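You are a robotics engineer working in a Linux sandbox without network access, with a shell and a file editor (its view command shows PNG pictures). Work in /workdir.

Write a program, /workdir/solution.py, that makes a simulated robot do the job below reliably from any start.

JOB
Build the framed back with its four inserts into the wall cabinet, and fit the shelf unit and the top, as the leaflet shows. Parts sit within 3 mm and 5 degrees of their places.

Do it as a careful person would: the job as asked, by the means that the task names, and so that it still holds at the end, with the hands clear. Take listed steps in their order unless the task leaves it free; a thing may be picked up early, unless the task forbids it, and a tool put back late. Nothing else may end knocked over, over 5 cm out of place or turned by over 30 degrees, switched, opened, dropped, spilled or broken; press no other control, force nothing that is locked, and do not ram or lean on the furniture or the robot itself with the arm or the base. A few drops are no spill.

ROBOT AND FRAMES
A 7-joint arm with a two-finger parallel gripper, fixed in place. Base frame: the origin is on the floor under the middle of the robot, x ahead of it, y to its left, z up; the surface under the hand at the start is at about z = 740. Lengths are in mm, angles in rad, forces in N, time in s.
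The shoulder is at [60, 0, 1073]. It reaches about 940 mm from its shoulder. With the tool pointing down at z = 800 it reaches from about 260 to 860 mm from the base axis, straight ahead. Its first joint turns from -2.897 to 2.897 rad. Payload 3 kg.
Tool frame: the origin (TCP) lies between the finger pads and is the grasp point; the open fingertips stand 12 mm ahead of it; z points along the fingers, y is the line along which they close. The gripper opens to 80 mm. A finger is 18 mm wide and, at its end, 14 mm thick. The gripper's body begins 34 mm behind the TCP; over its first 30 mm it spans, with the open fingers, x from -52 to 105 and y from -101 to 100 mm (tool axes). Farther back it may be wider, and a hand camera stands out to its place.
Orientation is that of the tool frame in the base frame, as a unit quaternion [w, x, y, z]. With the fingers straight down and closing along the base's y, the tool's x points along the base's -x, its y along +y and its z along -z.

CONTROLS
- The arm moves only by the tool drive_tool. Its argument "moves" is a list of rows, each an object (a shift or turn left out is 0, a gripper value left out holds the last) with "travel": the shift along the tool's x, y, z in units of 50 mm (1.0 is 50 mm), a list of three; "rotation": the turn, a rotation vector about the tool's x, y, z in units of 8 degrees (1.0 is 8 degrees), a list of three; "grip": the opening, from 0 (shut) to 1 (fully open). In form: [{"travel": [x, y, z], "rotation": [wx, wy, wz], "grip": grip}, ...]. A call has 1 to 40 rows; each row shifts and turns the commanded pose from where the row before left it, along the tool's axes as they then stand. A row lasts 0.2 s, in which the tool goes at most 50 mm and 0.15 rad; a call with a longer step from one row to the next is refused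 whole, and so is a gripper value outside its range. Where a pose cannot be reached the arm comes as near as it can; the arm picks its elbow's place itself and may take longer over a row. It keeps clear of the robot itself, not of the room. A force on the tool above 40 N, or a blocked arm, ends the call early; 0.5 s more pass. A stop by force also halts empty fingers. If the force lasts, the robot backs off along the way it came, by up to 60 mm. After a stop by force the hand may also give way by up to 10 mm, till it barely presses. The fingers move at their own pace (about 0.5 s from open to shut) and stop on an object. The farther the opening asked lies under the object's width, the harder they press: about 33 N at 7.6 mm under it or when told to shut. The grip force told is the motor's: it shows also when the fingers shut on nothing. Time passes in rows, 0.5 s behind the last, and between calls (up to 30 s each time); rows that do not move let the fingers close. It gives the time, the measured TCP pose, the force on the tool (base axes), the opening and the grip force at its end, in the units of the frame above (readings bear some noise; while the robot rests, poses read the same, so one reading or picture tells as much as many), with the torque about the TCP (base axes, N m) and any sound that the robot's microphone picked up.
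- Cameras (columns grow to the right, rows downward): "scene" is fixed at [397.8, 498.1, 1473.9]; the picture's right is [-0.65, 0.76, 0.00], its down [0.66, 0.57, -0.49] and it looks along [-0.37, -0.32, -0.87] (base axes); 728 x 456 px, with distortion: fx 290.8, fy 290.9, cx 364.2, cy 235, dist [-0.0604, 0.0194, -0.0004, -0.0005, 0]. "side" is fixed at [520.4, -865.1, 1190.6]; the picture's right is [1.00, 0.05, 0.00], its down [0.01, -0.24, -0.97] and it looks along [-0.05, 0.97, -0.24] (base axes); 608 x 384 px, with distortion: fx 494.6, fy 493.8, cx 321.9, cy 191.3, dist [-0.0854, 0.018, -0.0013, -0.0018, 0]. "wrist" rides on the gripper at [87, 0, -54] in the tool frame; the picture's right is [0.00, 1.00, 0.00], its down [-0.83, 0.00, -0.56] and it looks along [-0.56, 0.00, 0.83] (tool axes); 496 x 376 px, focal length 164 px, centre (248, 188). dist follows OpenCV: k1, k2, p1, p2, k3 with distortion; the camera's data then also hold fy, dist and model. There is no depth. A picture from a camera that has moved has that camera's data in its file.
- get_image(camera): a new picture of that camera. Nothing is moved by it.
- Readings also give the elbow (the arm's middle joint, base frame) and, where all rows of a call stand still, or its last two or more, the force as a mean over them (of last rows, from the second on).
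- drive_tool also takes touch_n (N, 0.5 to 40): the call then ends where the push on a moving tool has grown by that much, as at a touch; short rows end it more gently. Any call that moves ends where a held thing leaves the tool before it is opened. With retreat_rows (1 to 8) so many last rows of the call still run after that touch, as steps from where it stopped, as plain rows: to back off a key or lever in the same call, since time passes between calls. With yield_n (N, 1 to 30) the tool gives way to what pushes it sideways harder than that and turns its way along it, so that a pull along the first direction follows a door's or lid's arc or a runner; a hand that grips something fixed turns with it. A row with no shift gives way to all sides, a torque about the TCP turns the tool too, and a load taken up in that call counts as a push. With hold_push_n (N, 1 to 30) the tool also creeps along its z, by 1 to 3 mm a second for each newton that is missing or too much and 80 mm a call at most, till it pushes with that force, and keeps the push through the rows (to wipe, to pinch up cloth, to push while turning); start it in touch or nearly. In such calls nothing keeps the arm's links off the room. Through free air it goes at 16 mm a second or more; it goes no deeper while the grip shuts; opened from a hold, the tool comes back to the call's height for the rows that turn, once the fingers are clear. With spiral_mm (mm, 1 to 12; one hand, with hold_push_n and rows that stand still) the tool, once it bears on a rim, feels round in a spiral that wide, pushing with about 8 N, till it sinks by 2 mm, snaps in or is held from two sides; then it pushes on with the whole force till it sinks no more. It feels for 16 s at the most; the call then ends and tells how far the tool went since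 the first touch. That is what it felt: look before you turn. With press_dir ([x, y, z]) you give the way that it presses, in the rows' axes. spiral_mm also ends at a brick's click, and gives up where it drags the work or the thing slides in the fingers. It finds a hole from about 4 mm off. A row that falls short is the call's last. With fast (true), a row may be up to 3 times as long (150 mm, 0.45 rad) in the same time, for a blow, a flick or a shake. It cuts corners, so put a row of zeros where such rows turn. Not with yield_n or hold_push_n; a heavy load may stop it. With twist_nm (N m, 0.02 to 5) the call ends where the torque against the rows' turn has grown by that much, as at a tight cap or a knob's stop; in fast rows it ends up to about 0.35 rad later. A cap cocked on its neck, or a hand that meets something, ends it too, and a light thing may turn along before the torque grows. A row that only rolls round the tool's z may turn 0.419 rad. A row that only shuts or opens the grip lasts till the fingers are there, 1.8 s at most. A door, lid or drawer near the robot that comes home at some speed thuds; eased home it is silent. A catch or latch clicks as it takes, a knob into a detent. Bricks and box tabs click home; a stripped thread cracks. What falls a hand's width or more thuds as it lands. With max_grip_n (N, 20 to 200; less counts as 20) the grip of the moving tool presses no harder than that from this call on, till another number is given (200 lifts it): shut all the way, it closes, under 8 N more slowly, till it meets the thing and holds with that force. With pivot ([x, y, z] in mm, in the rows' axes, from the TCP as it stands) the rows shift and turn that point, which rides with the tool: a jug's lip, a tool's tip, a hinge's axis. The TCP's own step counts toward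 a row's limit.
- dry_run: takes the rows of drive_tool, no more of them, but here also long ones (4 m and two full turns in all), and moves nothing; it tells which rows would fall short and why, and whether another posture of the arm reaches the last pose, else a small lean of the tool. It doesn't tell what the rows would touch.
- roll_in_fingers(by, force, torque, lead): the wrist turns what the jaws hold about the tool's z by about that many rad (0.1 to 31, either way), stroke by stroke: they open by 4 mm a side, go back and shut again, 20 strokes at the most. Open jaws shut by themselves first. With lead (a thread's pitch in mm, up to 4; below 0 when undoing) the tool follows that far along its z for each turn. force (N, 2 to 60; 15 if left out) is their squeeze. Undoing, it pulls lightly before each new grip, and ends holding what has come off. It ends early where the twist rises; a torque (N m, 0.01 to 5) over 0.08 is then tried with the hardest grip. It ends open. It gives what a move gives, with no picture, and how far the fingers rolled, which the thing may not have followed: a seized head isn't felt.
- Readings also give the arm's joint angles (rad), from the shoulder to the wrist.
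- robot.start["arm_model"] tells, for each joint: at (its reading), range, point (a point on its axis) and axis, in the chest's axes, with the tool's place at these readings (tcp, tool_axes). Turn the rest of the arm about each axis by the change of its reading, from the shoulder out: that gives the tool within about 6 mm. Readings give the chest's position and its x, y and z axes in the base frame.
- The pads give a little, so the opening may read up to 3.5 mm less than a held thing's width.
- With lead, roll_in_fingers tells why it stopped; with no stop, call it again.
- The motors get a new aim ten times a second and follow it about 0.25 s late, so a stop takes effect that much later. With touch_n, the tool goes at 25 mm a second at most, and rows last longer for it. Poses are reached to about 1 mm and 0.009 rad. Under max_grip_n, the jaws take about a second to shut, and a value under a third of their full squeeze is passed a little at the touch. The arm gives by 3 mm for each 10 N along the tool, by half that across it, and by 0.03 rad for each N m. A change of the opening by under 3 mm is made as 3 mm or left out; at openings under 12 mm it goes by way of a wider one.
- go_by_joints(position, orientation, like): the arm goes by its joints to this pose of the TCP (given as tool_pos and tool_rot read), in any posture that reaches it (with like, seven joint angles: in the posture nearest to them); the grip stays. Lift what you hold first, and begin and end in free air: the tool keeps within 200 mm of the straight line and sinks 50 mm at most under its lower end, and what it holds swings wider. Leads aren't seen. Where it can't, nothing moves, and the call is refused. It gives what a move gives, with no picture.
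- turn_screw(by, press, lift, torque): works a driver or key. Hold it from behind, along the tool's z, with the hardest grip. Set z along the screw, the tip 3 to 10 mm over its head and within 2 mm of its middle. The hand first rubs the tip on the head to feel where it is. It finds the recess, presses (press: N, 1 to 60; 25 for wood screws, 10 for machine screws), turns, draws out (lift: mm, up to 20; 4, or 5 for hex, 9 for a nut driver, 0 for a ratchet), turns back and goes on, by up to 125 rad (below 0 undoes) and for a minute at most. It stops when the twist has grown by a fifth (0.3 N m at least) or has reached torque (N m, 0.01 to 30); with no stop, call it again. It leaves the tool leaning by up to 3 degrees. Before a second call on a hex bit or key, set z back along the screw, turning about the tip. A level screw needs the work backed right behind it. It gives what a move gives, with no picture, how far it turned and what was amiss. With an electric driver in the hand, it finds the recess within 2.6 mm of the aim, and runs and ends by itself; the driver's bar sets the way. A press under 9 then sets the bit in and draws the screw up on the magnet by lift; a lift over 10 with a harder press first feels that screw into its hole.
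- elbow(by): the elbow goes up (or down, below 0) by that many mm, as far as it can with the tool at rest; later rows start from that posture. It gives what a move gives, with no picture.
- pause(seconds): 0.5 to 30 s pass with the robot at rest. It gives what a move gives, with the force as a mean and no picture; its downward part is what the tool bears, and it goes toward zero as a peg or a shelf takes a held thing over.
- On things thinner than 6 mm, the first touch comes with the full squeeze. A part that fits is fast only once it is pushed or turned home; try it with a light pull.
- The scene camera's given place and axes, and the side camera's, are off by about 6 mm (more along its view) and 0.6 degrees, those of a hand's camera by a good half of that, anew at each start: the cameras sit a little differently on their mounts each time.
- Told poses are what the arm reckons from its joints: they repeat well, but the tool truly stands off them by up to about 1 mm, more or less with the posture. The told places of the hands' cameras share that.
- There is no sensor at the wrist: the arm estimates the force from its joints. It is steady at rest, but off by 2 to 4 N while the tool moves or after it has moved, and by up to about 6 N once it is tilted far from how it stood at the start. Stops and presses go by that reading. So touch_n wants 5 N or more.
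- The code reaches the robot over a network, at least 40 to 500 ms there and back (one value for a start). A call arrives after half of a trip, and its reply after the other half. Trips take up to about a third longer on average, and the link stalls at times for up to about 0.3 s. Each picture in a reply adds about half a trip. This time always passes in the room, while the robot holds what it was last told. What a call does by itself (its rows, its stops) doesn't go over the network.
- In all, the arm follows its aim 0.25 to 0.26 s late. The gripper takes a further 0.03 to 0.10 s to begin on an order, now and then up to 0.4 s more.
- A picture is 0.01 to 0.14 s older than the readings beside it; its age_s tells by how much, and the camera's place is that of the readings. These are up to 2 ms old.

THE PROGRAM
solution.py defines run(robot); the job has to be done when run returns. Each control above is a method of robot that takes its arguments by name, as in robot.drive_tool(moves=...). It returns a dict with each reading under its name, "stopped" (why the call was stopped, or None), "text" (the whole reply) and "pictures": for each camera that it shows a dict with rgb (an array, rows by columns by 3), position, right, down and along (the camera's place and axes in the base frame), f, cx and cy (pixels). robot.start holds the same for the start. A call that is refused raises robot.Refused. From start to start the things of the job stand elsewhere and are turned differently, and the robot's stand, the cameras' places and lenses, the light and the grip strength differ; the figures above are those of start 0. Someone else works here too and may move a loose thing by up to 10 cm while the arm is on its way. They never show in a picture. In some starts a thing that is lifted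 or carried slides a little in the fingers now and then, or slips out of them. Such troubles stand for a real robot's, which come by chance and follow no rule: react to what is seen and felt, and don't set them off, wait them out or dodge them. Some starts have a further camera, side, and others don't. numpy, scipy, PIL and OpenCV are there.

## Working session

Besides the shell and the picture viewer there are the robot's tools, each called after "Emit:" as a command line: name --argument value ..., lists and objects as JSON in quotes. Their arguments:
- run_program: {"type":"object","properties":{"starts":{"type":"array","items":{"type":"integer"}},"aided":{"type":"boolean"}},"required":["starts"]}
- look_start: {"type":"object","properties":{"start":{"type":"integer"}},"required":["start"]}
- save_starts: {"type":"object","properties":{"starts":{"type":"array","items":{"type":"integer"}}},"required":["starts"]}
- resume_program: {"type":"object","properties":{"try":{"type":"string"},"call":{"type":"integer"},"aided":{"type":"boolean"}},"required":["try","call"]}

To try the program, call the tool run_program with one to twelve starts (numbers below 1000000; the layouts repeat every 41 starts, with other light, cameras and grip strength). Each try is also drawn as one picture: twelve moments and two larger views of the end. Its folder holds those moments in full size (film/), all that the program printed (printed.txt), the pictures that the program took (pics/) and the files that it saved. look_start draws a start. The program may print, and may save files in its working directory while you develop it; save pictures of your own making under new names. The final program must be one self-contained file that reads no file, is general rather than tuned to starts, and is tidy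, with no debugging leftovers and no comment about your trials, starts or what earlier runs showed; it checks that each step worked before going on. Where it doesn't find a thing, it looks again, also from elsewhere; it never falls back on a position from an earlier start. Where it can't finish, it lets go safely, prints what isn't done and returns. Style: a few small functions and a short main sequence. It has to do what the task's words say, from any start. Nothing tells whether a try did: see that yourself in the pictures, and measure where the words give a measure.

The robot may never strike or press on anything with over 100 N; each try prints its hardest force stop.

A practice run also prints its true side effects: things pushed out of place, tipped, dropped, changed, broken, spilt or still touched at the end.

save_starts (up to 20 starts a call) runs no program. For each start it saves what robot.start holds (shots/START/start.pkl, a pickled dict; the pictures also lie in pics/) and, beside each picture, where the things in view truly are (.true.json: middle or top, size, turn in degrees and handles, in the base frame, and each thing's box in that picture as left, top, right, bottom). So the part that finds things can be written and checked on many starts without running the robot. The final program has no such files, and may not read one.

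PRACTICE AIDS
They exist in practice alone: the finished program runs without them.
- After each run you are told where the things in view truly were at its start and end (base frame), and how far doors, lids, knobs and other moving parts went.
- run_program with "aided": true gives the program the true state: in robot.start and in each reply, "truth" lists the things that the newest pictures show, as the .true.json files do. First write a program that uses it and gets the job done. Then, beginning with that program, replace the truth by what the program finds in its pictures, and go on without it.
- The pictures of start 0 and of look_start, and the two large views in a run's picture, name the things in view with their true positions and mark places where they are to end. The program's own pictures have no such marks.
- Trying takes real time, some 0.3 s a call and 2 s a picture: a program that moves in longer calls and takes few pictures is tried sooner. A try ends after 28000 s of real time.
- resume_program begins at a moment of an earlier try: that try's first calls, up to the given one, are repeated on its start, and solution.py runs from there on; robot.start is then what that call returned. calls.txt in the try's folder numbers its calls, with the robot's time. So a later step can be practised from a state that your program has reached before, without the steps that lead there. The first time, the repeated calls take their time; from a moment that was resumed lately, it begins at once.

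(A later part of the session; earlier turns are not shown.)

```bash
cd /workdir && cat src/e_planning.py src/f_handling.py
```

```text
# ---------------------------------------------------------------- planning

# Where the fingers may take a part: the thickness between them, the grip's frame, shifts along it and up from it.
GRIPS = {BOTTOM_RAIL: (12, pose(z=22), (0, 25, 50, 75, 100, 120, 136), (0, 3)),
         MID_RAIL: (12, pose(z=18), (0, 25, 50, 75, 95, 110), (0, 7)),
         TOP_RAIL: (12, pose(z=18), (0, 25, 50, 75, 100, 120, 136), (0, 7)),
         STILE: (12, pose(x=-5, z=143), (0, 7), (0, 6, 13)),
         MUNTIN: (12, pose(z=54), (0,), (0, 6)),
         INSERT: (4, pose(z=46), (0, 15, 30, 45), (0, 12)),
         SHELF: (10, pose(x=-67, z=88, rz=90), (0, 18, 32), (0, 4)),
         TOP: (12, pose(y=-46, z=28), (0, 25, 50, 75, 100), (0, 4))}
Hold = collections.namedtuple("Hold", "cost grasp width lean opening joints seat")


def ajar(width):
    """The opening at which the fingers just clear a part."""
    return max(width + 5, 13)


def standing_grasps(shape):
    width, frame, shifts, rises = GRIPS[shape]
    for x, z, turn, tilt in itertools.product({*shifts, *np.negative(shifts)}, rises, (0, 180), (0, -12, 12, -24, 24, -36, -48)):
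        cost = (x / (25 if shape is TOP else 35)) ** 2 + z / 4 + abs(tilt) / 12
        yield cost, frame @ pose(x, 0, z, rz=turn) @ DOWN @ pose(ry=tilt), width


def lying_grasps(shape, turn):
    """From above, or slanting so that the hand can give the part a quarter turn; the fingertips just clear the ground."""
    for heading in range(0, 360, 90):
        frame = inv(resting(shape, pose(rz=heading) @ turn))
        length, width, height = abs((shape.high - shape.low) @ frame[:3, :3])
        shifts = {0} | {side * (length / 2 - end) for side in (1, -1) for end in (8, 22, 45, 65) if end < length / 2}
        for x, tilt in itertools.product(shifts if width < 72 else (), (0, 20, 42, -48)):
            fingertip = 12 * np.cos(np.radians(tilt)) + 9 * np.sin(np.radians(abs(tilt)))
            z = max(height - 18, fingertip + height / 5)
            yield abs(x) / 40 + abs(tilt) / 20 - 5, frame @ pose(x, 0, z) @ DOWN @ pose(ry=tilt), width


@functools.cache
def grasps(shape, way):
    """Costs, tool poses in its frame and widths for taking a part that lies in one of the ways; the best first."""
    found = lying_grasps(shape, LIES[way]) if way else standing_grasps(shape)
    return sorted(((cost, grasp, width) for cost, grasp, width in found
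                   if gap(Thing(hand(round(ajar(width))), grasp), Thing(shape, np.eye(4))) > 2), key=lambda f: f[0])


def reach(tool, height, opening, scene, limit=np.inf):
    """Cost and posture for coming straight down to a pose from a height; no posture where the cost is over the limit."""
    def tightness(room):
        return max(0, 12 - room) / 3 + max(0, 3 - room) * 3 if room > 0 else np.inf

    base = tightness(hand_room(tool, opening, scene))
    best = (limit - base, None)
    for extra, joints in enumerate(postures(tool) if best[0] > 0 else ()):
        way = [joints]
        while len(way) < 3 and way[-1] is not None:
            way.append(solve(raised(tool, height * len(way) / 2), way[-1]))
        if way[-1] is not None:
            margin = np.minimum(way - JOINT_LOW, JOINT_HIGH - way).min()
            cost = extra + tightness(arm_room(joints, scene) - 3) + max(0, 0.2 - margin) * 20
            best = min(best, (cost, way[-1]), key=lambda b: b[0])
        if best[0] <= extra + 1:
            break
    return (np.inf, None) if best[1] is None else (base + best[0], best[1])


def descent(tool, height, arm, scene):
    """A posture from which the arm can come straight down to a pose."""
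    for things in (scene, []):
        if (joints := reach(tool, height, arm.opening, things)[1]) is not None:
            return joints
    raise Trouble("the place is out of reach")


def take(part, grasp, width, scene, limit):
    """The best way to close on a part with a grasp, or None; on the bench, the hand may be offset or lean sideways."""
    loose, best = not part.carrier and not lie(part.pose), None
    for y, roll in ((0, 0), (1.5, 0), (-1.5, 0), (0, 9), (0, -9), (0, 18), (0, -18))[:7 if loose else 1]:
        lean, opening, extra = pose(y=y, rx=roll), ajar(width) + abs(roll) / 2.2, abs(y) + abs(roll) / 1.5
        if extra < limit:
            cost, joints = reach(part.pose @ grasp @ lean, 90, opening, scene, limit - extra)
            if joints is not None:
                best, limit = Hold(cost + extra, grasp, width, lean, opening, joints, None), cost + extra
    return best


def spots(part, turn, scene):
    """Free places for a part that is turned so, the nearest first; at least its middle half lies on the bench."""
    to_bench, (low, high) = inv(first(FURNITURE, scene).pose), BENCH_AREA
    heading = (part.pose @ inv(LIES[lie(part.pose)]))[:, 0]
    here = pose(*part.middle[:2], BENCH, rz=np.degrees(np.arctan2(heading[1], heading[0])))
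    room = 12 if lie(part.pose) else min(8, *(gap(part, thing) - 1 for thing in scene))
    steps = (0, 35, -35, 70, -70, 110, -110, 160, -160, 220, -220)
    for x, y, yaw in sorted(itertools.product(steps, steps, (0, 25, -25, 90)), key=lambda m: norm(np.multiply(m, (1, 1, 2)))):
        spot = Thing(part.shape, here @ pose(x, y, rz=yaw) @ resting(part.shape, turn))
        points = apply(to_bench @ spot.pose, (part.shape.points + part.shape.middle) / 2)[:, :2]
        if ((low < points) & (points < high)).all() and all(gap(spot, thing, 13) > room for thing in scene):
            yield spot


def vacant(seats, scene):
    return [seat for seat in seats if all(norm(t.middle - seat.middle) > 35 for t in riders(seat.carrier, scene))]


def stands(part, scene):
    """Seats in a rack or on the bench in which a quarter turn stands a fallen part upright, or at least on end."""
    shape, way = part.shape, lie(part.pose)
    on_end = way == 1 or (way > 3 and shape not in POSTS)
    turns = LIES[2:4] if on_end else LIES[:1 + (shape in REVERSIBLE)]
    if shape in FLAT or (shape is MID_RAIL and on_end):
        rack = first(POST_RACK if shape in POSTS else INSERT_RACK, scene)
        sockets = [raised(place, 6 * (shape is MID_RAIL)) for kind, place in CONTENTS[rack.shape] if kind in (shape, INSERT)]
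        free = vacant([Thing(INSERT, place, rack) for place in sockets], scene)
        return [Thing(shape, socket.place @ resting(shape, turn), rack) for socket in free for turn in turns]
    return [spot for turn in turns for spot in itertools.islice(spots(part, turn, scene), 0, 40, 5)]


def choose_hold(part, seats, scene, limit):
    """The hold that best suits both where a part is and one of its seats, or None; a fallen part's seats are its stands."""
    best, turns = None, (0, 180)[:1 + (part.shape in SYMMETRIC)]
    seats = [Thing(seat.shape, seat.place @ pose(rz=turn), seat.carrier)
             for seat in (stands(part, scene) if lie(part.pose) else seats) for turn in turns]
    for cost, grasp, width in grasps(part.shape, lie(part.pose)):
        goals = [(seat, goal) for seat in seats if (goal := seat.pose @ grasp)[2, 2] < -0.6]
        hold = cost < limit and goals and take(part, grasp, width, scene, limit - cost)
        for seat, goal in goals if hold else ():
            blind = seat.carrier and ((seat.place @ grasp)[0, 0] * seat.place[0, 3] > 20 or goal[2, 0] > 0.6)
            total = cost + hold.cost + 8 * bool(blind) + 6 * bool(hold.lean[1, 2])
            height = 225 - seat.place[2, 3] if seat.carrier is scene[0] else 70
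            if total < limit and (total := total + reach(goal, height, ajar(width), scene, limit - total)[0]) < limit:
                best, limit = hold._replace(cost=total, seat=seat), total
    return best


def passable(part, hold, spot, height, scene):
    """Whether a held part can go straight to a spot at a height over the bench, and be let go there."""
    start, goal, joints = part.pose @ hold.grasp @ hold.lean, spot.pose @ hold.grasp, hold.joints
    room = min(5, *(gap(part, thing) - 1 for thing in scene))
    for tool in between(raised(start, height), raised(goal, height), 15, 6) + [goal, raised(goal, 80)]:
        joints, load = solve(tool, joints), Thing(part.shape, tool @ inv(hold.grasp))
        if (joints is None or arm_room(joints, scene) < 5 or hand_room(tool, hold.opening, scene) < 1
                or any(gap(load, thing, 6) < room for thing in scene)):
            return False
    return True


def choose_shift(part, seats, scene, later):
    """How to shift a part, or a rail beside it, such that it can be taken to its seat in a later scene; or None."""
    later = without(part, later)
    for thing in [part] + [t for t in later if t.shape in RAILS and not t.carrier and gap(part, t) < 25]:
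        way, others = lie(thing.pose), without(thing, scene)
        holds = [hold._replace(cost=hold.cost + cost / 4) for cost, grasp, width in grasps(thing.shape, way)
                 if (hold := take(thing, grasp, width, others, 28))]
        holds.sort(key=lambda hold: hold.cost)
        for spot in spots(thing, LIES[way], others) if holds else ():
            moved, rest = (spot, later) if thing is part else (part, without(thing, later) + [spot])
            for height, hold in itertools.product((0.5, 50, 130), holds[:12]) if choose_hold(moved, seats, rest, 12) else ():
                balanced = thing.shape is not TOP or abs(hold.grasp[0, 3]) < 60
                if (height < 1 or balanced) and passable(thing, hold, spot, height, others):
                    return thing, hold, spot, height
    return None


def choose_part(shape, seats, scene):
    """The loose part of a shape to go next and its hold, if it has a good one: a fallen one, or else the farthest."""
    parts = [t for t in scene if t.shape is shape and t.carrier is not scene[0]]
    parts.sort(key=lambda t: (not lie(t.pose), -norm(t.middle - SHOULDER)))
    for limit, part in itertools.product((15, 28) if shape in FLAT else (15,), parts):
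        if hold := choose_hold(part, seats, without(part, scene), limit):
            return part, hold
    return parts[0], None


def overhead(joints):
    """The posture with the tool turned about the same way, but high up and well within reach."""
    tool = link_poses(joints)[-1]
    radius = np.clip(norm((tool[:3, 3] - SHOULDER)[:2]), 380, 540)
    tool[:3, 3] = viewpoint(bearing(tool[:3, 3]), radius, 460)[:3, 3]
    return next((q for turn in (0, 25, -25, 50, -50) if (q := solve(tool @ pose(rz=turn), joints)) is not None), joints)


def room_along(arm, postures, scene):
    """How near arm, hand and load come to anything while they swing through some postures."""
    steps = [q for a, b in zip(postures, postures[1:]) for q in np.linspace(a, b, int(abs(b - a).max() / 0.06) + 1)]
    return min(min(arm_room(q, scene), hand_room(link_poses(q)[-1], arm.opening, scene, arm.load)) for q in steps)


def in_the_open(arm, joints, height, scene):
    """The posture raised straight up till it has room all round and is at least so high, as far as the arm reaches."""
    while link_poses(joints)[-1][2, 3] < BENCH + height or room_along(arm, [joints] * 2, scene) < 30:
        if (higher := solve(raised(link_poses(joints)[-1], 20), joints)) is None:
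            break
        joints = higher
    return joints


def travel(arm, goal, scene):
    """Go to a posture: straight up out of a narrow place, by the joints through free air, and straight down."""
    room, route = 12, None
    for height in (0, 300):
        start, end = (in_the_open(arm, joints, height, scene) for joints in (arm.joints, goal))
        for stops in ([], [end], [start], [start, end]):
            way = [start, *map(overhead, stops), end]
            if room < 26 and (here := room_along(arm, way, scene)) > room:
                room, route = here, way
    print("   travel", round(room), route and len(route), route and [round((link_poses(a)[-1] - link_poses(b)[-1])[2, 3]) for a, b in ((route[0], arm.joints), (route[-1], goal))])
    if not route or (route[0] is not arm.joints and arm.slide(link_poses(route[0])[-1], step=20)):
        raise Unreachable("the arm finds no free way")
    for joints in route[1:]:
        arm.swing(joints)
    if route[-1] is not goal and arm.slide(link_poses(goal)[-1], step=20, touch_n=15):
        raise Unreachable("the hand meets something on its way down")


# ---------------------------------------------------------------- picking up

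def steer(arm, target, **options):
    """Bring the load, or else the tool, to a pose, making good what the moves before missed by."""
    held = arm.load.place if arm.load else np.eye(4)
    tool = pose(*arm.lag) @ target @ inv(held)
    stopped = arm.slide(tool, step=np.clip(norm((tool - arm.aim)[:3, 3]) / 4, 1.5, 6), **options)
    if not stopped:
        arm.lag = (arm.lag + 0.6 * (target - arm.pose @ held)[:3, 3]).clip(-1, 1) * (1, 1, 0)
    return stopped


def sight(part, views, scene, sigma):
    """Fit a part that waits. One in a rack is seen edge-on, so the rack and its neighbours tell where it is."""
    if part.carrier:
        fit(part.carrier, views, scene, np.multiply(sigma, 0.6), carried=riders(part.carrier, scene))
        return fit(Thing(part.shape, part.pose), views, without(part, scene), (0.2, 0.5, 0.2, 0.5, 0.1, 0.3))
    return fit(part, views, scene, sigma)


def look_at(arm, point, heading, scene):
    """A close view of a point from one side, as a list that is empty if the hand has no room there."""
    for height in (100, 170, 250):
        if (joints := reach(pose(*point, rz=heading) @ pose(-70, 0, height) @ DOWN, 0, arm.opening, scene, 3)[1]) is not None:
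            with contextlib.suppress(Unreachable):
                travel(arm, joints, scene)
                return [arm.look()]
    return []


def side_view(arm, rail, scene):
    """A view across a rail, which shows both its ends."""
    across = np.degrees(np.arctan2(rail.pose[1, 0], rail.pose[0, 0])) + 90
    across += 180 * (np.cos(np.radians(across - bearing(rail.middle))) < 0)
    return look_at(arm, rail.middle, across, scene) or look_at(arm, rail.middle, across + 180, scene)


def falls(thing, home, views, radius):
    """Guesses at where a thing is now: standing or lying on the bench or on something low, leaning, or askew in its rack."""
    shape = thing.shape
    rests = [] if shape in FLAT else [pose(z=BENCH)]
    if shape in (*RAILS, *FLAT):
        flat = pose(rz=90 * (shape in POSTS)) @ LIES[4]
        rolls = (0, 14, 35, 55) if shape is INSERT else (0, 40, 90)
        turns = [pose(rx=roll) for roll in rolls] + [pose(ry=rise * 28 / shape.radius) for rise in (16, 32)]
        rests += [raised(resting(shape, turn @ flat), BENCH + z) for turn in turns for z in (0, 15)]
    guesses = [guess for rest in rests for guess in candidates(shape, rest, views, thing.middle, radius)]
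    if home.carrier and shape is INSERT:
        guesses += [(0.55, home.pose @ pose(x, 0, 7, ry=-6 * np.sign(x))) for x in (-32, -16, 16, 32)]
    return guesses


def find_again(arm, thing, scene):
    """Look for a thing around the place where it was, and then from farther off; one that has fallen is measured closely."""
    azimuth, radius, views = bearing(thing.middle), min(norm((thing.middle - SHOULDER)[:2]), 660), []
    home = Thing(thing.shape, thing.place, thing.carrier)
    for turn, height, search in ((0, 320, 220), (20, 400, 350), (45, 400, 700)):
        for side in (-1, 0, 1):
            for joints in itertools.islice(postures(viewpoint(azimuth - side * turn, radius, height, 70 * side)), 1):
                with contextlib.suppress(Unreachable):
                    travel(arm, joints, scene)
                    views.append(arm.look())
        if sight(thing, views, scene, RESTING) > 0.7:
            return
        if locate(thing, falls(thing, home, views, search), views, scene, 1.05):
            print("! found again", thing.name, offset(home.pose, thing.pose), thing.pose[2, :3])
            if not lie(thing.pose) and thing.shape not in FLAT:
                return
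            close = [view for heading in (0, 90, 180, 270) for view in look_at(arm, thing.middle, azimuth + heading, scene)]
            if locate(thing, [(0.55, thing.pose)], views[-3:] + close, scene, 1.1):
                print("! measured", thing.name, offset(home.pose, thing.pose), thing.pose[2, :3])
                thing.carrier, thing.pose = None if lie(thing.pose) else home.carrier, thing.pose
                return
            thing.place, thing.carrier = home.place, home.carrier
    raise Trouble(f"the {thing.name} is not found")


def strayed(view, scene):
    """The things that stand free on the bench and are not where this view should show them."""
    shown = [t for t in scene if t.shape in (CARCASS, TOP, SHELF, *RAILS) and not t.carrier and in_sight(t, view, scene)]
    scores = [fit(Thing(t.shape, t.pose), [view], without(t, scene), (1.5, 1.5, 0.7, 0.15, 0.15, 0.5)) for t in shown]
    print("   watch", [(t.name, round(float(s), 2)) for t, s in zip(shown, scores)])
    return [t for t, score in zip(shown, scores) if score < 0.3]


def seize(arm, part, hold, scene):
    """Close the fingers on a part and return True, or else find anew what was not in its place."""
    arm.grip(hold.opening)
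    views = side_view(arm, part, scene) if part.shape in RAILS and not part.carrier else []
    travel(arm, hold.joints, scene)
    arm.lag[:] = 0
    views.append(arm.look())
    before = part.pose
    score, lost = sight(part, views, scene, RESTING), strayed(views[-1], scene)
    print("   far fit %.2f" % score, offset(before, part.pose))
    if score > 0.5 and not lost and not arm.slide(raised(part.pose @ hold.grasp @ hold.lean, 40), step=10, touch_n=15):
        views.append(arm.look())
        before = part.pose
        sight(part, views, scene, (1, 1, 0.7, 0.15, 0.15, 0.5))
        score = fit(Thing(part.shape, part.pose), views[-1:], without(part, scene), (0.3, 0.5, 0.3, 0.3, 0.1, 0.3))
        print("   near fit %.2f" % score, offset(before, part.pose))
        if score > 0.3 and not steer(arm, part.pose @ hold.grasp @ hold.lean, touch_n=15):
            arm.grip(0)
            missed = offset(part.pose @ hold.grasp @ hold.lean, arm.pose)
            print("   gripped", arm.opening, missed)
            if -2.5 < arm.opening - hold.width < 2.5 + 12 * abs(hold.lean[1, 2]):
                arm.load, arm.home = part, Thing(part.shape, part.place, part.carrier)
                part.place, part.carrier = inv(hold.grasp @ pose(missed[0], 0, missed[2], ry=missed[4])), arm
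                scene.remove(part)
                return True
            arm.grip(hold.opening)
    arm.slide(link_poses(hold.joints)[-1])
    for thing in lost or [part]:
        find_again(arm, thing, scene)
    return False


def release(arm, seat, scene):
    """Open the fingers and draw them off upward, leaving the load in a seat."""
    part, arm.load = arm.load, None
    arm.grip(ajar(arm.opening))
    part.place, part.carrier = seat.place, seat.carrier
    scene.append(part)
    arm.slide(raised(arm.pose, 30), step=10)
    arm.slide(raised(arm.aim, 50))


def shift(arm, plan, scene):
    """Drag or carry a part to another spot on the bench; returns whether the hand got hold of it."""
    part, hold, spot, height = plan
    print("   shift", part.name, round(hold.cost, 1), offset(DOWN, hold.grasp), offset(np.eye(4), hold.lean), offset(part.pose, spot.pose), height)
    if not seize(arm, part, hold, scene):
        return False
    goal = raised(spot.pose, np.clip(part.middle[2] - spot.middle[2], -1, 1)) @ inv(part.place)
    arm.slide(raised(arm.aim, height), step=10)
    arm.slide(raised(goal, height), raised(goal, -1 * (height > 1)), step=6, touch_n=12)
    release(arm, Thing(part.shape, part.pose), scene)
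    return True


def fetch(arm, shape, seats, scene):
    """Pick up a part of a shape, after shifting it if it lies badly; returns the seat that the hold suits."""
    for _ in range(6):
        part, hold = choose_part(shape, seats, scene)
        if not hold and not part.carrier and (plan := choose_shift(part, seats, scene, scene)):
            shift(arm, plan, scene)
            continue
        hold = hold or choose_hold(part, seats, without(part, scene), 28)
        if not hold:
            break
        print("   hold", part.name, round(hold.cost, 1), offset(DOWN, hold.grasp), offset(np.eye(4), hold.lean))
        if seize(arm, part, hold, scene):
            if arm.slide(raised(arm.aim, 30), step=10, touch_n=20):
                print("! stuck")
            arm.slide(raised(arm.aim, 60))
            for thing in (part, arm.home, hold.seat) if lie(hold.seat.pose) == 1 else ():
                thing.place = thing.place @ resting(shape, LIES[1])         # the same either way up
            return hold.seat
    raise Trouble(f"the {NAMES[shape]} cannot be picked up")
```

```bash
cd /workdir && cat src/g_placing.py src/h_main.py; cat dev/use.sh dev/wrapper.py dev/brief.sh dev/show.sh
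```

```text
# ---------------------------------------------------------------- fitting in

BACK = -46                          # the middle plane of the framed back, in the carcass's frame
FRAME = [(BOTTOM_RAIL, [pose(0, BACK, 7)]),
         (STILE, [pose(-132, BACK, 26, rz=180), pose(132, BACK, 26)])]
FILLING = [(MUNTIN, [pose(0, BACK, 26)]),
           (INSERT, [pose(-65.5, BACK, 31), pose(65.5, BACK, 31)]),
           (MID_RAIL, [pose(0, BACK, 95)]),
           (SHELF, [pose(67, 6.2, 10)]),
           (MUNTIN, [pose(0, BACK, 112)]),
           (INSERT, [pose(-65.5, BACK, 117), pose(65.5, BACK, 117)]),
           (TOP_RAIL, [pose(0, BACK, 181)]),
           (TOP, [pose(0, 0, 205)])]
NUDGES = (0, 0), (0, -0.9), (0, 0.7), (1, -0.4), (-1, -0.4), (0, -1.7), (2.5, 0), (-2.5, 0)


def refit(thing, view, scene, tight, loose, frame=None):
    """Fit a thing that has probably stayed put; the loose fit counts only where it is clearly a better one."""
    moved, others = Thing(thing.shape, thing.pose), without(thing, scene)
    before = thing.pose
    score, moved_score = fit(thing, [view], others, tight, frame), fit(moved, [view], others, loose, frame)
    F = pose(*thing.middle) if frame is None else frame
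    print("   fit %s %.2f" % (thing.name, score), offset(F, thing.pose @ inv(before) @ F), "%.2f" % moved_score, offset(F, moved.pose @ inv(before) @ F))
    if moved_score > score + 0.04:
        thing.pose = moved.pose
    return max(score, moved_score)


def edge_on(load):
    """Whether a load is held by its faces, so that the camera lies in its plane."""
    return abs(load.place[1, 1]) > 0.9


def track_load(load, view, scene):
    """Bring the load's place in the hand up to date."""
    pads = load.pose @ pose(*inv(load.place)[:3, 3])
    if load.shape in FLAT and edge_on(load):
        before = load.place
        score = fit(load, [view], scene, (0.01, 0.5, 0.01, 0.3, 0.01, 0.3), pads)
        print("   held %.2f" % score, offset(before, load.place))
    elif load.shape in RAILS and edge_on(load):
        refit(load, view, scene, (0.01, 0.5, 0.2, 0.3, 0.1, 0.3), (0.01, 0.5, 5, 0.3, 2.5, 0.3), pads)
    else:
        refit(load, view, scene, (0.7, 0.7, 0.7, 0.7, 0.7, 0.3), (1.5, 1.5, 5, 3, 3, 0.5), pose(*pads[:3, 3]))


def observe(arm, seat, scene, *earlier, slide=0, pivot=0):
    """Take a picture and update the load and what its seat is in; a flat load may have slid or pivoted by so much."""
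    view, base, screens = arm.look(), seat.carrier, scene + [arm.load]
    if pivot and arm.load.shape in FLAT and edge_on(arm.load):
        arm.load.place = slipped(arm.load, [*earlier, view], scene, slide, pivot)
    track_load(arm.load, view, scene)
    view.as_expected, tight = True, (0.6, 0.6, 0.4, 0.01, 0.01, 0.15)
    if base and not in_cabinet(seat):
        fit(base, [view], screens, tight, carried=riders(base, scene))
    elif base and in_sight(base, view, screens):
        view.as_expected = refit(base, view, screens, tight, (3, 3, 0.6, 0.01, 0.01, 1)) > 0.45
    return view


def origin(seat):
    """The frame at a seat that has the axes of what the seat is in."""
    return (seat.carrier.pose if seat.carrier else np.eye(4)) @ pose(*seat.place[:3, 3])


def misplaced(part, seat):
    """How far a part is off a seat."""
    return offset(origin(seat), part.pose @ inv(seat.pose) @ origin(seat))


def at(z, x=0, y=0, rx=0, ry=0, rz=0):
    """A point on the way in, as an offset from the seat."""
    return np.array([x, y, z, rx, ry, rz], float)


def in_cabinet(thing):
    return bool(thing.carrier) and thing.carrier.shape is CARCASS


def gate(height, to, x=0, y=0):
    """A leg past a narrow place at a height, with two halts before it for the arm to settle."""
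    return [at(z, x, y) for z in (height + 7, height + 4, to)]


def legs(seat):
    """The way into a seat, as lists of points; the first leg only leads to the start."""
    shape, out, stiles = seat.shape, np.sign(seat.place[0, 3]), 181 - seat.place[2, 3]
    if not in_cabinet(seat):
        return [[at(26)], gate(11, -3)]
    if shape in (BOTTOM_RAIL, TOP_RAIL):    # in from behind, one end first
        return [[at(15, -2, -22, rz=3)], [at(15, -2, -10, rz=3), at(15, 1.5, -10, rz=3), at(15, 1.5, -4), at(15, 0.5, 0.5)],
                [at(14), at(2 + 4 * (shape is TOP_RAIL))], [at(-3)]]
    if shape is STILE:                      # into the groove, then along it to the mortise
        return [[at(26, -3 * out)], gate(11, 7, -3 * out), [at(7, out), at(-3, out / 2)]]
    if shape is MID_RAIL:
        return [[at(106, -2.5, -4.7, -30, 3)], [at(55)], gate(11, -3)]
    if shape is INSERT and stiles > 100:    # into the stile's groove, then outward past the muntin's tenon
        return [[at(167, -2 * out)], gate(150, 145, -2 * out), [at(90, out)] + gate(75, 70, out), [at(59, out)], gate(6, -3)]
    if shape is INSERT:
        return [[at(92, out / 2)], gate(75, 70, out / 2), [at(59, out / 2)], gate(6, -3)]
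    if shape is SHELF:
        return [[at(24, -4)], gate(4, -3)]
    return [[at(26)], gate(11 if shape is MUNTIN else 8, -3)]


def waypoint(seat, point):
    """A part's pose at a point of its way in. The back can tip backward, so its parts keep a little to the front."""
    return origin(seat) @ pose(*point + at(0, y=0.15 * (seat.place[1, 3] == BACK))) @ inv(origin(seat)) @ seat.pose


def height_left(load, seat):
    """How far the highest point of the load's lower side is above its seat."""
    corners = list(itertools.product(*np.c_[load.shape.low, load.shape.high]))
    now, seated = (apply(inv(origin(seat)) @ thing.pose, corners)[:, 2] for thing in (load, seat))
    return (now - seated)[seated < seated.min() + 1].max()


def jiggle(arm, seat):
    """Work the load to and fro under a light push."""
    shifts = [(0, 0), (0, -1.4), (1.8, -0.5), (0, 1), (-1.8, -0.5), (0, -1.4), (0, 0.8), (0, 0)]
    arm.slide(*[pose(*origin(seat)[:3, :3] @ (x, y, -2)) @ arm.aim for x, y in shifts], step=1.5)


def follow(arm, leg, nudge, seat):
    """Take the load along a leg of its way in, up to where it meets something; returns whether it felt resistance."""
    for point in leg:
        for attempt in range(2):
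            stopped = steer(arm, waypoint(seat, point + nudge), touch_n=8)
            off = misplaced(arm.load, seat)
            print("   at", point + nudge, off, "STOP" if stopped else "")
            if not stopped or off[2] < point[2] + 2:
                break
            if off[2] < 1.3 or off[2] > 13 or attempt:
                return True
            jiggle(arm, seat)
    return off[2] > point[2] + 0.7


def thread(arm, seat, scene):
    """Work the middle rail between the stiles: one end first, and leaning so that its tenons' corners find the grooves."""
    for y in (0, -1.2, 0.8, -2.4):
        for z, x, tilt in ((106, -2.5, 3), (90.3, -2.5, 3), (90.3, 1.3, 3), (84.3, 1.3, 0), (75, 0.3, 0)):
            steer(arm, waypoint(seat, at(z, x, y - 4.7, -30, tilt)), touch_n=6)
        landed = misplaced(arm.load, seat)[2]
        for point in (at(-0.3, 0, -3.2, -30), at(-1.5, 0, -2, -30), at(-6.5, 0, 0.6), at(-8.5, 0, 0.2)):
            steer(arm, waypoint(seat, point + at(landed, 0, y)), touch_n=12)
        observe(arm, seat, scene)
        print("   thread %.1f" % landed, misplaced(arm.load, seat), "left %.1f" % height_left(arm.load, seat))
        if height_left(arm.load, seat) < 76.5:
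            return True
        print("   RETRY")
        arm.slide(raised(arm.aim, 25), step=8)
    return False


def approach(arm, seat, start, scene):
    """Bring the load to the start of its way in, measuring it and the carcass as it comes down.

    The top would hide the carcass, so it comes down before it.
    """
    height = max(40, 240 - seat.place[2, 3] - start[2]) if in_cabinet(seat) else 25
    for _ in range(3):
        joints = descent(waypoint(seat, start) @ inv(arm.load.place), height + 20, arm, scene)
        aside = solve(pose(*130 * scene[0].pose[:3, 1]) @ link_poses(joints)[-1], joints)
        travel(arm, aside if seat.shape is TOP and in_cabinet(seat) and aside is not None else joints, scene)
        view = arm.look()
        arm.slide(raised(arm.aim, -20))
        view = observe(arm, seat, scene, view, slide=26, pivot=12)
        if view.as_expected:
            arm.lag[:] = 0
            arm.slide(*[waypoint(seat, start + at(z)) @ inv(arm.load.place) for z in (height, 0)], step=25, touch_n=10)
            return observe(arm, seat, scene, view, slide=10, pivot=5)
        find_again(arm, scene[0], scene)
    raise Trouble("the carcass is not seen from above")


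def insert(arm, seat, scene):
    """Take the load into its seat; where it is held up, back off and try a little to the side. Returns whether it is in."""
    way = legs(seat)
    approach(arm, seat, way[0][0], scene)
    if seat.shape is MID_RAIL and in_cabinet(seat) and not thread(arm, seat, scene):
        return False
    for leg in way[1:]:
        goal = leg[-1][2]
        for nudge in NUDGES:
            resisted = follow(arm, leg, at(0, *nudge), seat)
            observe(arm, seat, scene, slide=0.5, pivot=7 * (resisted and arm.load.shape is INSERT and goal > 0))
            left = height_left(arm.load, seat)
            print("   end", misplaced(arm.load, seat), "left %.1f" % left)
            if left < max(0, goal) + 2.3:
                break
            print("   RETRY")
            arm.slide(raised(arm.aim, 8))
            ahead = [point for point in leg if point[2] < left]
            leg = gate(left, 0, *ahead[0][:2])[:2] + ahead
        else:
            return False
    return True


def inspect(arm, part, scene):
    """Look at the cabinet from before or behind, from up to four places; returns whether a part is seen in its seat."""
    carcass, choices = scene[0], []
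    for heading, pitch in itertools.product((-90, -60, -120, 90, 60, 120)[:3 if part.shape is SHELF else 6], (-30, -10)):
        tool = carcass.pose @ pose(part.place[0, 3] / 2, BACK, 270, rz=heading) @ pose(x=-90, ry=pitch) @ DOWN
        cost, joints = reach(tool, 0, arm.opening, scene)
        if joints is not None:
            choices.append((cost + (pitch + 30) / 5 + abs(abs(heading) - 90) / 15 + abs(joints - arm.joints).max(), joints))
    for _, joints in sorted(choices, key=lambda choice: choice[0])[:4]:
        with contextlib.suppress(Unreachable):
            travel(arm, joints, scene)
            view, known = arm.look(), carcass.pose
            fit(carcass, [view], scene, (3, 3, 1, 0.01, 0.01, 0.7))
            twin = Thing(part.shape, part.pose)
            score = fit(twin, [view], without(part, scene), (0.6, 0.6, 0.6, 0.3, 0.3, 0.2))
            print("   seen %.2f" % score, misplaced(twin, part), offset(known, carcass.pose))
            miss, carcass.pose = norm(twin.middle - part.middle), known
            if score > (0.2 if part.shape is INSERT else 0.4) and miss < 3:
                return True
    return False


def put_back(arm, scene):
    """Come down with the load to where it was taken from, or near there, and let go."""
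    arm.slide(raised(arm.aim, max(0, BENCH + 250 - arm.load.pose[2, 3])), step=15)
    home = arm.home
    for seat in itertools.chain([home], () if home.carrier else spots(home, LIES[lie(home.pose)], scene)):
        if reach(seat.pose @ inv(arm.load.place), 90, arm.opening, scene)[1] is not None:
            if not insert(arm, seat, scene):
                arm.slide(raised(arm.aim, -20), step=5, touch_n=8)
            return release(arm, seat, scene)
    raise Trouble(f"there is no place to put the {arm.load.name} down")


def recover(arm, scene):
    """Find the part that has slipped out of the fingers: at its old place or under the hand."""
    part, arm.load = arm.load, None
    print("! dropped", part.name, "at", part.middle, "home", arm.home.middle)
    if norm((part.middle - arm.home.middle)[:2]) < 60:
        part.place, part.carrier = arm.home.place, arm.home.carrier
    else:
        part.place, part.carrier = raised(part.pose, BENCH - part.middle[2]), None
    scene.append(part)
    arm.slide(raised(arm.pose, 60))
    find_again(arm, part, scene)


def install(arm, shape, seats, scene):
    """Put a part of a shape into one of the seats. A fallen one is stood up first; one that does not go in is taken anew."""
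    for _ in range(7):
        try:
            seat = fetch(arm, shape, seats, scene)
            part = arm.load
            if not insert(arm, seat, scene):
                print("! put back")
                put_back(arm, scene)
                continue
            release(arm, seat, scene)
        except Dropped:
            recover(arm, scene)
            continue
        if in_cabinet(seat):
            if inspect(arm, part, scene):
                return
            raise Trouble(f"the {part.name} is not seen in its place")
        print("! stood up", part.name, lie(part.pose))
    raise Trouble(f"the {NAMES[shape]} does not go in")


# ---------------------------------------------------------------- the job

def open_seats(shape, places, scene):
    return vacant([Thing(shape, place, scene[0]) for place in places], scene)


def make_room(arm, steps, scene):
    """Shift in good time the parts that the hand could not get at later."""
    later = list(scene)
    for seat in [seat for shape, places in steps for seat in open_seats(shape, places, scene)]:
        for _ in range(3):
            part, hold = choose_part(seat.shape, [seat], later)
            plan = not hold and not part.carrier and choose_shift(part, [seat], scene, later)
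            try:
                if not plan or shift(arm, plan, scene):
                    break
            except Dropped:
                recover(arm, scene)
        later = without(part, later) + [seat]


def build(arm, steps, scene):
    for shape, places in steps:
        while seats := open_seats(shape, places, scene):
            install(arm, shape, seats, scene)


def give_up(arm, scene, trouble):
    """Put down what the hand holds, lift the hand clear and tell what is left to do."""
    with contextlib.suppress(Trouble, arm.robot.Refused):
        if arm.load:
            put_back(arm, scene)
        arm.slide(raised(arm.pose, 60), step=15)
    left = [NAMES[shape] for shape, places in FRAME + FILLING for _ in (open_seats(shape, places, scene) if scene else places)]
    print(f"Not done, as {trouble}. Still to fit: {', '.join(left) or 'nothing'}.")


def run(robot):
    arm, scene = Arm(robot), []
    try:
        survey(arm, scene)
        build(arm, FRAME, scene)
        make_room(arm, FILLING, scene)
        build(arm, FILLING, scene)
    except (Trouble, robot.Refused) as trouble:
        give_up(arm, scene, trouble)
#!/bin/sh
# use.sh 'RESUME=...' 'STOP=3' ... : writes the dev solution.py
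cd /workdir/dev; ./build.sh; cp wrapper.py ../solution.py; for a in "$@"; do echo "$a" >> ../solution.py; done
import sys; sys.path.insert(0,'/workdir/dev')
import rec, sol, numpy as np, os
RESUME=None      # state file
STOP=99          # number of parts after which to end
DROPS=lambda start: {}   # step -> 'low' or 'swing': practice drops
class Stop(Exception): pass
def main(robot):
    install,survey,fetch,state=sol.install,sol.survey,sol.fetch,[]
    start=int(os.getcwd().split('start')[-1]); drops=DROPS(start); dice=np.random.default_rng(start)
    def logged(arm,shape,seats,scene):
        n=len(sol.riders(scene[0],scene))
        rec.save(robot,arm,scene)
        if n>=(STOP(start) if callable(STOP) else STOP): raise Stop
        print('STEP',n,sol.NAMES[shape]); install(arm,shape,seats,scene)
    def begin(arm,scene):
        state[:]=arm,scene
        if RESUME: scene[:]=rec.restore(arm,RESUME)[0]; arm.aim=arm.pose
        else: survey(arm,scene)
    def clumsy(arm,shape,seats,scene):
        seat=fetch(arm,shape,seats,scene); kind=drops.pop(len(sol.riders(scene[0],scene)),None)
        if kind:
            print('! practice drop',kind)
            if kind=='low': arm.slide(sol.pose(*arm.aim[:3,0]*dice.uniform(-14,14))@sol.raised(arm.aim,dice.uniform(-30,0))@sol.pose(rx=dice.uniform(-2,2)),step=10)
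            else:
                way=(seat.middle-arm.load.middle)*dice.uniform(0.1,0.45); arm.slide(sol.raised(arm.aim,130),step=30)
                arm.slide(sol.pose(way[0],way[1])@sol.raised(arm.aim,0)@sol.pose(rx=dice.uniform(-6,6)),step=30)
            load,arm.load=arm.load,None; arm.grip(40); arm.grip(0); arm.load=load; raise sol.Dropped()
        return seat
    sol.install,sol.survey,sol.fetch=logged,begin,clumsy
    try: sol.run(robot); rec.save(robot,*state); print('! end')
    except Stop: print('! stopped')
    finally: sol.install,sol.survey,sol.fetch=install,survey,fetch
def run(robot): rec.wrap(main,robot)
#!/bin/sh
# one line per step
for r in "$@"; do echo "== $r"; awk '
/^STEP/ {if(l)print l; l=$2" "$3}
/^   hold/ {match($0,/[0-9.]+ \[/); l=l" c"substr($0,RSTART,RLENGTH-2)}
/^   shift/ {l=l" SHIFT "$2}
/RETRY/ {l=l" R"h}
/^   end/ {h=$NF}
/STOP/ {split($0,a,"["); split(a[3],b," "); if(b[3]+0>1.3) l=l" s"int(b[3])}
/^   slip/ {if($NF+0>=0.08) {x=$0; gsub(/ +/," ",x); l=l x}}
/^   travel/ {if($2<22) l=l" T"$2}
/^   seen/ {l=l" | "$2}
/^!|^Not done|Traceback|REFUSED/ {x=$0; gsub(/  +/," ",x); l=l" "x}
END {print l}' /workdir/runs/$r/log.txt; done
#!/bin/sh
cat /workdir/runs/$1/log.txt | grep -v '#.*w=[0-9.]* $' | grep -v '#.*picture' | sed 's/p=\[[^]]*\]//; s/ T=\[[^]]*\]//; s/  */ /g; s/the force on the tool changed.*/touch/'
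```

```bash
cd /workdir && cat dev/t64.py dev/t65.py dev/t66.py dev/rp.py dev/dv.py dev/rec.py dev/ed.py dev/build.sh; ls tmp/*.pkl
```

```text
from rp import *
ims=[];lab=[]
for f in sys.argv[2:]:
    a,sc=back('case_'+f); vs=views_of(a.run,a.mount,True); part=sc[-1]; home=Thing(part.shape,part.place,part.carrier)
    if f=='028_start194_1': a.ids=[63,66,69]; part.place=raised(pose(466,361),BENCH)
    views=[vs[i] for i in a.ids[:3]]; t0=time.time(); o=io.StringIO()
    with contextlib.redirect_stdout(o): ok=locate(part,falls(part,home,views,220),views,sc,0.5)
    L=[]; c=''
    for l in o.getvalue().strip().split('\n'):
        if 'crack' in l: c=l
        else: L.append(l+c); c=''
    pass; key=lambda l:-float(l.split('[')[0].split()[-1]); L.sort(key=key)
    print(f,ok,'%.0fs'%(time.time()-t0),len(L)); print('\n'.join(L[:4]))
    m=lambda l:np.array(l.split('[')[1].split(']')[0].split(),float); far=[l for l in L if norm(m(l)-m(L[0]))>25]; print('  other',far[:1])
    v=max([vs[i] for i in a.ids],key=lambda v:Edges(v,part,sc,np.eye(4)).worth.sum()); u=v.pixels(apply(inv(v.camera),part.middle)).astype(int); x,y=np.clip(u-(100,75),0,(296,226))
    ims.append(draw(v,[part],sc,z=3,box=(x,y,x+200,y+150))); lab.append(f)
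pickle.dump((ims,lab),open(f'/workdir/tmp/o{sys.argv[1]}.pkl','wb'))
from dv import *
a,b=[pickle.load(open(f'/workdir/tmp/o{k}.pkl','rb')) for k in (1,2)]; sheet(a[0]+b[0],a[1]+b[1],3)
from rp import *
a,sc=back('case_025_start127_1'); vs=views_of(a.run,a.mount,True); part=sc[-1]; home=Thing(part.shape,part.place,part.carrier); views=[vs[i] for i in a.ids[:3]]
print(locate(part,[(0.55, home.pose @ pose(x, 0, 7, ry=-6 * np.sign(x))) for x in (-32, -16, 16, 32)],views,sc,.1),offset(home.pose,part.pose))
ims=[]
for v in views:
    u=v.pixels(apply(inv(v.camera),part.middle)).astype(int); x,y=np.clip(u-(75,60),0,(296,226)); ims.append(draw(v,[part],sc,z=4,box=(x,y,x+150,y+120)))
sheet(ims,[1,2,3],3)
"""Replay a run's recorded replies from a saved state up to a call number; returns arm, scene."""
from top import *
sol.shift=shift
class End(BaseException): pass
class Fake:
    class Refused(Exception): pass
    def __init__(s,run,n0,n1):
        s.L=rec.load('/workdir/runs/'+run); s.n=n0; s.n1=n1
        s.start=next(r for _,_,r in s.L[n0::-1] if not isinstance(r,str) and 'tool_pos' in r)
    def __getattr__(s,name):
        def call(**kw):
            if s.n>=s.n1 or s.n+1>=len(s.L): raise End
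            s.n+=1; nm,_,r=s.L[s.n]
            if nm!=name: print('replay diverges at',s.n,nm,name); raise End
            if isinstance(r,str): raise s.Refused(r)
            return r
        return call
def replay(run,n1,drop=None,quiet=True):
    fs=sorted(int(f.split('state')[-1][:-4]) for f in glob.glob(f'/workdir/runs/{run}/state*.pkl'))
    n0=max(n for n in fs[:-1] if n<n1); r=Fake(run,n0,n1); arm=Arm(r); scene=rec.restore(arm,f'/workdir/runs/{run}/state{n0}.pkl')[0]
    fetch0=sol.fetch; todo=[drop] if drop else []
    def clumsy(arm,shape,seats,scene):
        seat=fetch0(arm,shape,seats,scene)
        if todo:
            todo.pop(); load,arm.load=arm.load,None
            for _ in range(3+(drop=='swing')): arm.read(r.drive_tool())
            arm.aim=arm.pose; arm.load=load; raise Dropped()
        return seat
    sol.fetch=clumsy
    with contextlib.redirect_stdout(io.StringIO() if quiet else sys.stdout):
        try: build(arm,FRAME+FILLING,scene)
        except End: pass
        except Trouble as t: print('trouble',t,file=sys.stderr); arm.tb=t.__traceback__
    sol.fetch=fetch0
    return arm,scene
def frame_of(tb,name):
    while tb:
        if tb.tb_frame.f_code.co_name==name: f=tb.tb_frame.f_locals
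        tb=tb.tb_next
    return f
def keep(arm,scene,name,**extra):
    class R: n=0
    cwd=os.getcwd(); os.chdir('/workdir/tmp'); rec.save(R,arm,scene,joints=arm.joints,pose=arm.pose,opening=arm.opening,**extra); os.rename('state0.pkl',name+'.pkl'); os.chdir(cwd)
def back(name):
    a=A_(); sc,ex=rec.restore(a,f'/workdir/tmp/{name}.pkl'); a.__dict__.update(ex); return a,sc
import os; os.environ['OMP_NUM_THREADS']='1'; os.environ['OPENBLAS_NUM_THREADS']='1'
import sys; sys.path.insert(0,'/workdir/dev')
from sol import *
import sol, time, pickle, glob
from sheet import sheet, V
np.set_printoptions(suppress=True,precision=2,linewidth=170)
def pp(T): return np.r_[T[:3,3],Rotation.from_matrix(T[:3,:3]).as_euler('xyz',degrees=True)]
def draw(v,things,scene=None,z=2,box=None,col=(0,255,0)):
    im=cv2.resize(v.image.clip(0,255).astype('u1'),None,fx=z,fy=z,interpolation=cv2.INTER_CUBIC)
    for t in things:
        if t.pose is None: continue
        u=Edges(v,t,things if scene is None else scene,np.eye(4)).pixels
        for p in u: cv2.circle(im,(int((p[0]+.5)*z*16-8),int((p[1]+.5)*z*16-8)),8,col,-1,cv2.LINE_AA,4)
    return im[:310*z] if box is None else im[box[1]*z:box[3]*z,box[0]*z:box[2]*z]

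import rec
def views_of(d,mount=None,idx=False):
    L=rec.load(glob.glob('/workdir/runs/'+d)[0]); out={}; mount=MOUNT.copy() if mount is None else mount
    for n,(name,kw,r) in enumerate(L):
        if isinstance(r,str): continue
        if name=='get_image' and kw['camera']=='wrist': out[n]=View(r['pictures']['wrist'],last['tool_pos'],last['gripper_width'],mount)
        elif 'tool_pos' in r: last=r
    return out if idx else list(out.values())
def step_pics(run,step):
    """call numbers of the pictures in a step"""
    out=[];on=False
    for l in open(f'/workdir/runs/{run}/log.txt'):
        if l.startswith('STEP'): on=int(l.split()[1])==step
        if on and l.strip().endswith('picture'): out.append(int(l.split()[0][1:]))
    return out
class A_: 
    def __init__(s): s.mount=MOUNT.copy()
def state(run,n=None):
    fs=sorted(glob.glob(f'/workdir/runs/{run}/state*.pkl'),key=lambda f:int(f.split('state')[-1][:-4]))
    if n is not None: fs=[f for f in fs if int(f.split('state')[-1][:-4])<=n]
    a=A_(); sc,ex=rec.restore(a,fs[-1]); return a,sc
def pics(run,step,which=None):
    a,sc=state(run); vs=views_of(run,a.mount,True); ids=step_pics(run,step)
    return [vs[i] for i in (ids if which is None else [ids[k] for k in which])]
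"""Dev wrapper: records every call and reply."""
import os; os.environ['OMP_NUM_THREADS']='1'
import sys,pickle,time,traceback,numpy as np
np.set_printoptions(suppress=True,precision=2,linewidth=170)
class Rec:
    def __init__(s,robot):
        s.robot=robot; s.start=robot.start; s.Refused=robot.Refused; s.f=open('calls.pkl','wb'); s.n=0; s.t0=time.time(); s.wait=0
        pickle.dump(('start',{},dict(robot.start)),s.f)
    def __getattr__(s,name):
        def call(**kw):
            t=time.time(); s.n+=1
            try: r=getattr(s.robot,name)(**kw)
            except s.Refused as e:
                pickle.dump((name,kw,str(e)),s.f); print(f'  #{s.n} {name} REFUSED',e); raise
            s.wait+=time.time()-t
            pickle.dump((name,kw,dict(r)),s.f); s.f.flush()
            if name not in('get_image','pause'):
                print(f"""  #{s.n} {name[:5]} t={r.get('clock')} p={r.get('tool_pos')} F={r.get("wrist_force")} T={r.get("torque")} w={r.get('gripper_width')} {(r.get('stopped') or '')[:60]}""")
            elif name=='get_image': print(f'  #{s.n} picture')
            return r
        return call
def wrap(fn,robot):
    out=sys.stdout; sys.stdout=open('log.txt','w',buffering=1); r=Rec(robot)
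    try: fn(r)
    except Exception: traceback.print_exc(file=sys.stdout); print(traceback.format_exc()[-300:],file=out)
    print('real %.0f s, waiting %.0f s, %d calls'%(time.time()-r.t0,r.wait,r.n))
    sys.stdout=out
    print(''.join(l for l in open('log.txt') if l.startswith(('!','real','Not done')))[-600:])
def load(d):
    L=[]
    with open(d+'/calls.pkl','rb') as f:
        while True:
            try: L.append(pickle.load(f))
            except EOFError: return L
def save(robot,arm,scene,**extra):
    """state for resume_program, by call number"""
    idx=lambda c: None if c is None else 'arm' if c is arm else scene.index(c)
    one=lambda t: t and (t.name,t.place,idx(t.carrier))
    pickle.dump(dict(v=2,mount=arm.mount,aim=arm.aim,load=one(arm.load),home=one(arm.home),scene=[one(t) for t in scene],extra=extra),open(f'state{robot.n}.pkl','wb'))
    print('== state',robot.n)
def restore(arm,path):
    import sol
    SH={v:k for k,v in sol.NAMES.items()}
    S=pickle.load(open(path,'rb')); arm.mount[:]=S['mount']; arm.aim=S['aim']
    if 'v' not in S:
        scene=[sol.Thing(SH[n],T) for n,T,d in S['scene']]
        for t,(n,T,d) in zip(scene,S['scene']):
            if d.get('seat') is not None: t.carrier,t.place=scene[0],d['seat']
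            elif t.shape in sol.FLAT:
                t.carrier=[r for r in scene if r.shape is (sol.INSERT_RACK if t.shape is sol.INSERT else sol.POST_RACK)][0]; t.pose=T
                t.place=min((p for s,p in sol.CONTENTS[t.carrier.shape]),key=lambda p:np.linalg.norm((p-t.place)[:3,3]))
        return scene,S['extra']
    scene=[sol.Thing(SH[n],T) for n,T,c in S['scene']]
    car=lambda c: None if c is None else arm if c=='arm' else scene[c]
    for t,(n,T,c) in zip(scene,S['scene']): t.carrier=car(c)
    arm.load,arm.home=[x and sol.Thing(SH[x[0]],x[1],car(x[2])) for x in (S['load'],S['home'])]
    return scene,S['extra']
import re
def sub(f,a,b):
    s=open(f).read(); assert s.count(a)==1,(f,a,s.count(a)); open(f,'w').write(s.replace(a,b))
def func(f,name,new):
    s=open(f).read(); m=re.search(r'^def %s\(.*?(?=^\S|\Z)'%name,s,re.S|re.M); assert m,name
    open(f,'w').write(s[:m.start()]+(new.strip('\n')+'\n\n\n' if new else '')+s[m.end():])
#!/bin/sh
cat /workdir/src/[a-z]_*.py > /workdir/dev/sol.py
tmp/case_025_start127_1.pkl
tmp/case_028_start194_1.pkl
tmp/case_028_start54_1.pkl
tmp/case_028_start64_1.pkl
tmp/case_030_start0_1.pkl
tmp/case_030_start16_1.pkl
tmp/case_030_start17_1.pkl
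tmp/case_030_start1_1.pkl
tmp/case_030_start1_2.pkl
tmp/case_030_start3_2.pkl
tmp/case_030_start64_1.pkl
tmp/moves.pkl
tmp/o1.pkl
tmp/o2.pkl
tmp/s0.pkl
tmp/s17.pkl
tmp/sc0.pkl
tmp/sc1.pkl
tmp/sc10.pkl
tmp/sc11.pkl
tmp/sc12.pkl
tmp/sc13.pkl
tmp/sc14.pkl
tmp/sc15.pkl
tmp/sc16.pkl
tmp/sc17.pkl
tmp/sc18.pkl
tmp/sc2.pkl
tmp/sc20.pkl
tmp/sc21.pkl
tmp/sc22.pkl
tmp/sc23.pkl
tmp/sc24.pkl
tmp/sc25.pkl
tmp/sc26.pkl
tmp/sc29.pkl
tmp/sc3.pkl
tmp/sc30.pkl
tmp/sc31.pkl
tmp/sc32.pkl
tmp/sc34.pkl
tmp/sc35.pkl
tmp/sc36.pkl
tmp/sc37.pkl
tmp/sc38.pkl
tmp/sc39.pkl
tmp/sc4.pkl
tmp/sc5.pkl
tmp/sc6.pkl
tmp/sc7.pkl
tmp/sc8.pkl
tmp/sc9.pkl
tmp/scene0.pkl
tmp/scene1.pkl
tmp/scene10.pkl
tmp/scene11.pkl
tmp/scene12.pkl
tmp/scene13.pkl
tmp/scene14.pkl
tmp/scene15.pkl
tmp/scene16.pkl
tmp/scene17.pkl
tmp/scene18.pkl
tmp/scene2.pkl
tmp/scene20.pkl
tmp/scene21.pkl
tmp/scene22.pkl
tmp/scene23.pkl
tmp/scene24.pkl
tmp/scene25.pkl
tmp/scene26.pkl
tmp/scene29.pkl
tmp/scene3.pkl
tmp/scene30.pkl
tmp/scene31.pkl
tmp/scene32.pkl
tmp/scene34.pkl
tmp/scene35.pkl
tmp/scene36.pkl
tmp/scene37.pkl
tmp/scene38.pkl
tmp/scene39.pkl
tmp/scene4.pkl
tmp/scene5.pkl
tmp/scene6.pkl
tmp/scene7.pkl
tmp/scene8.pkl
tmp/scene9.pkl
```

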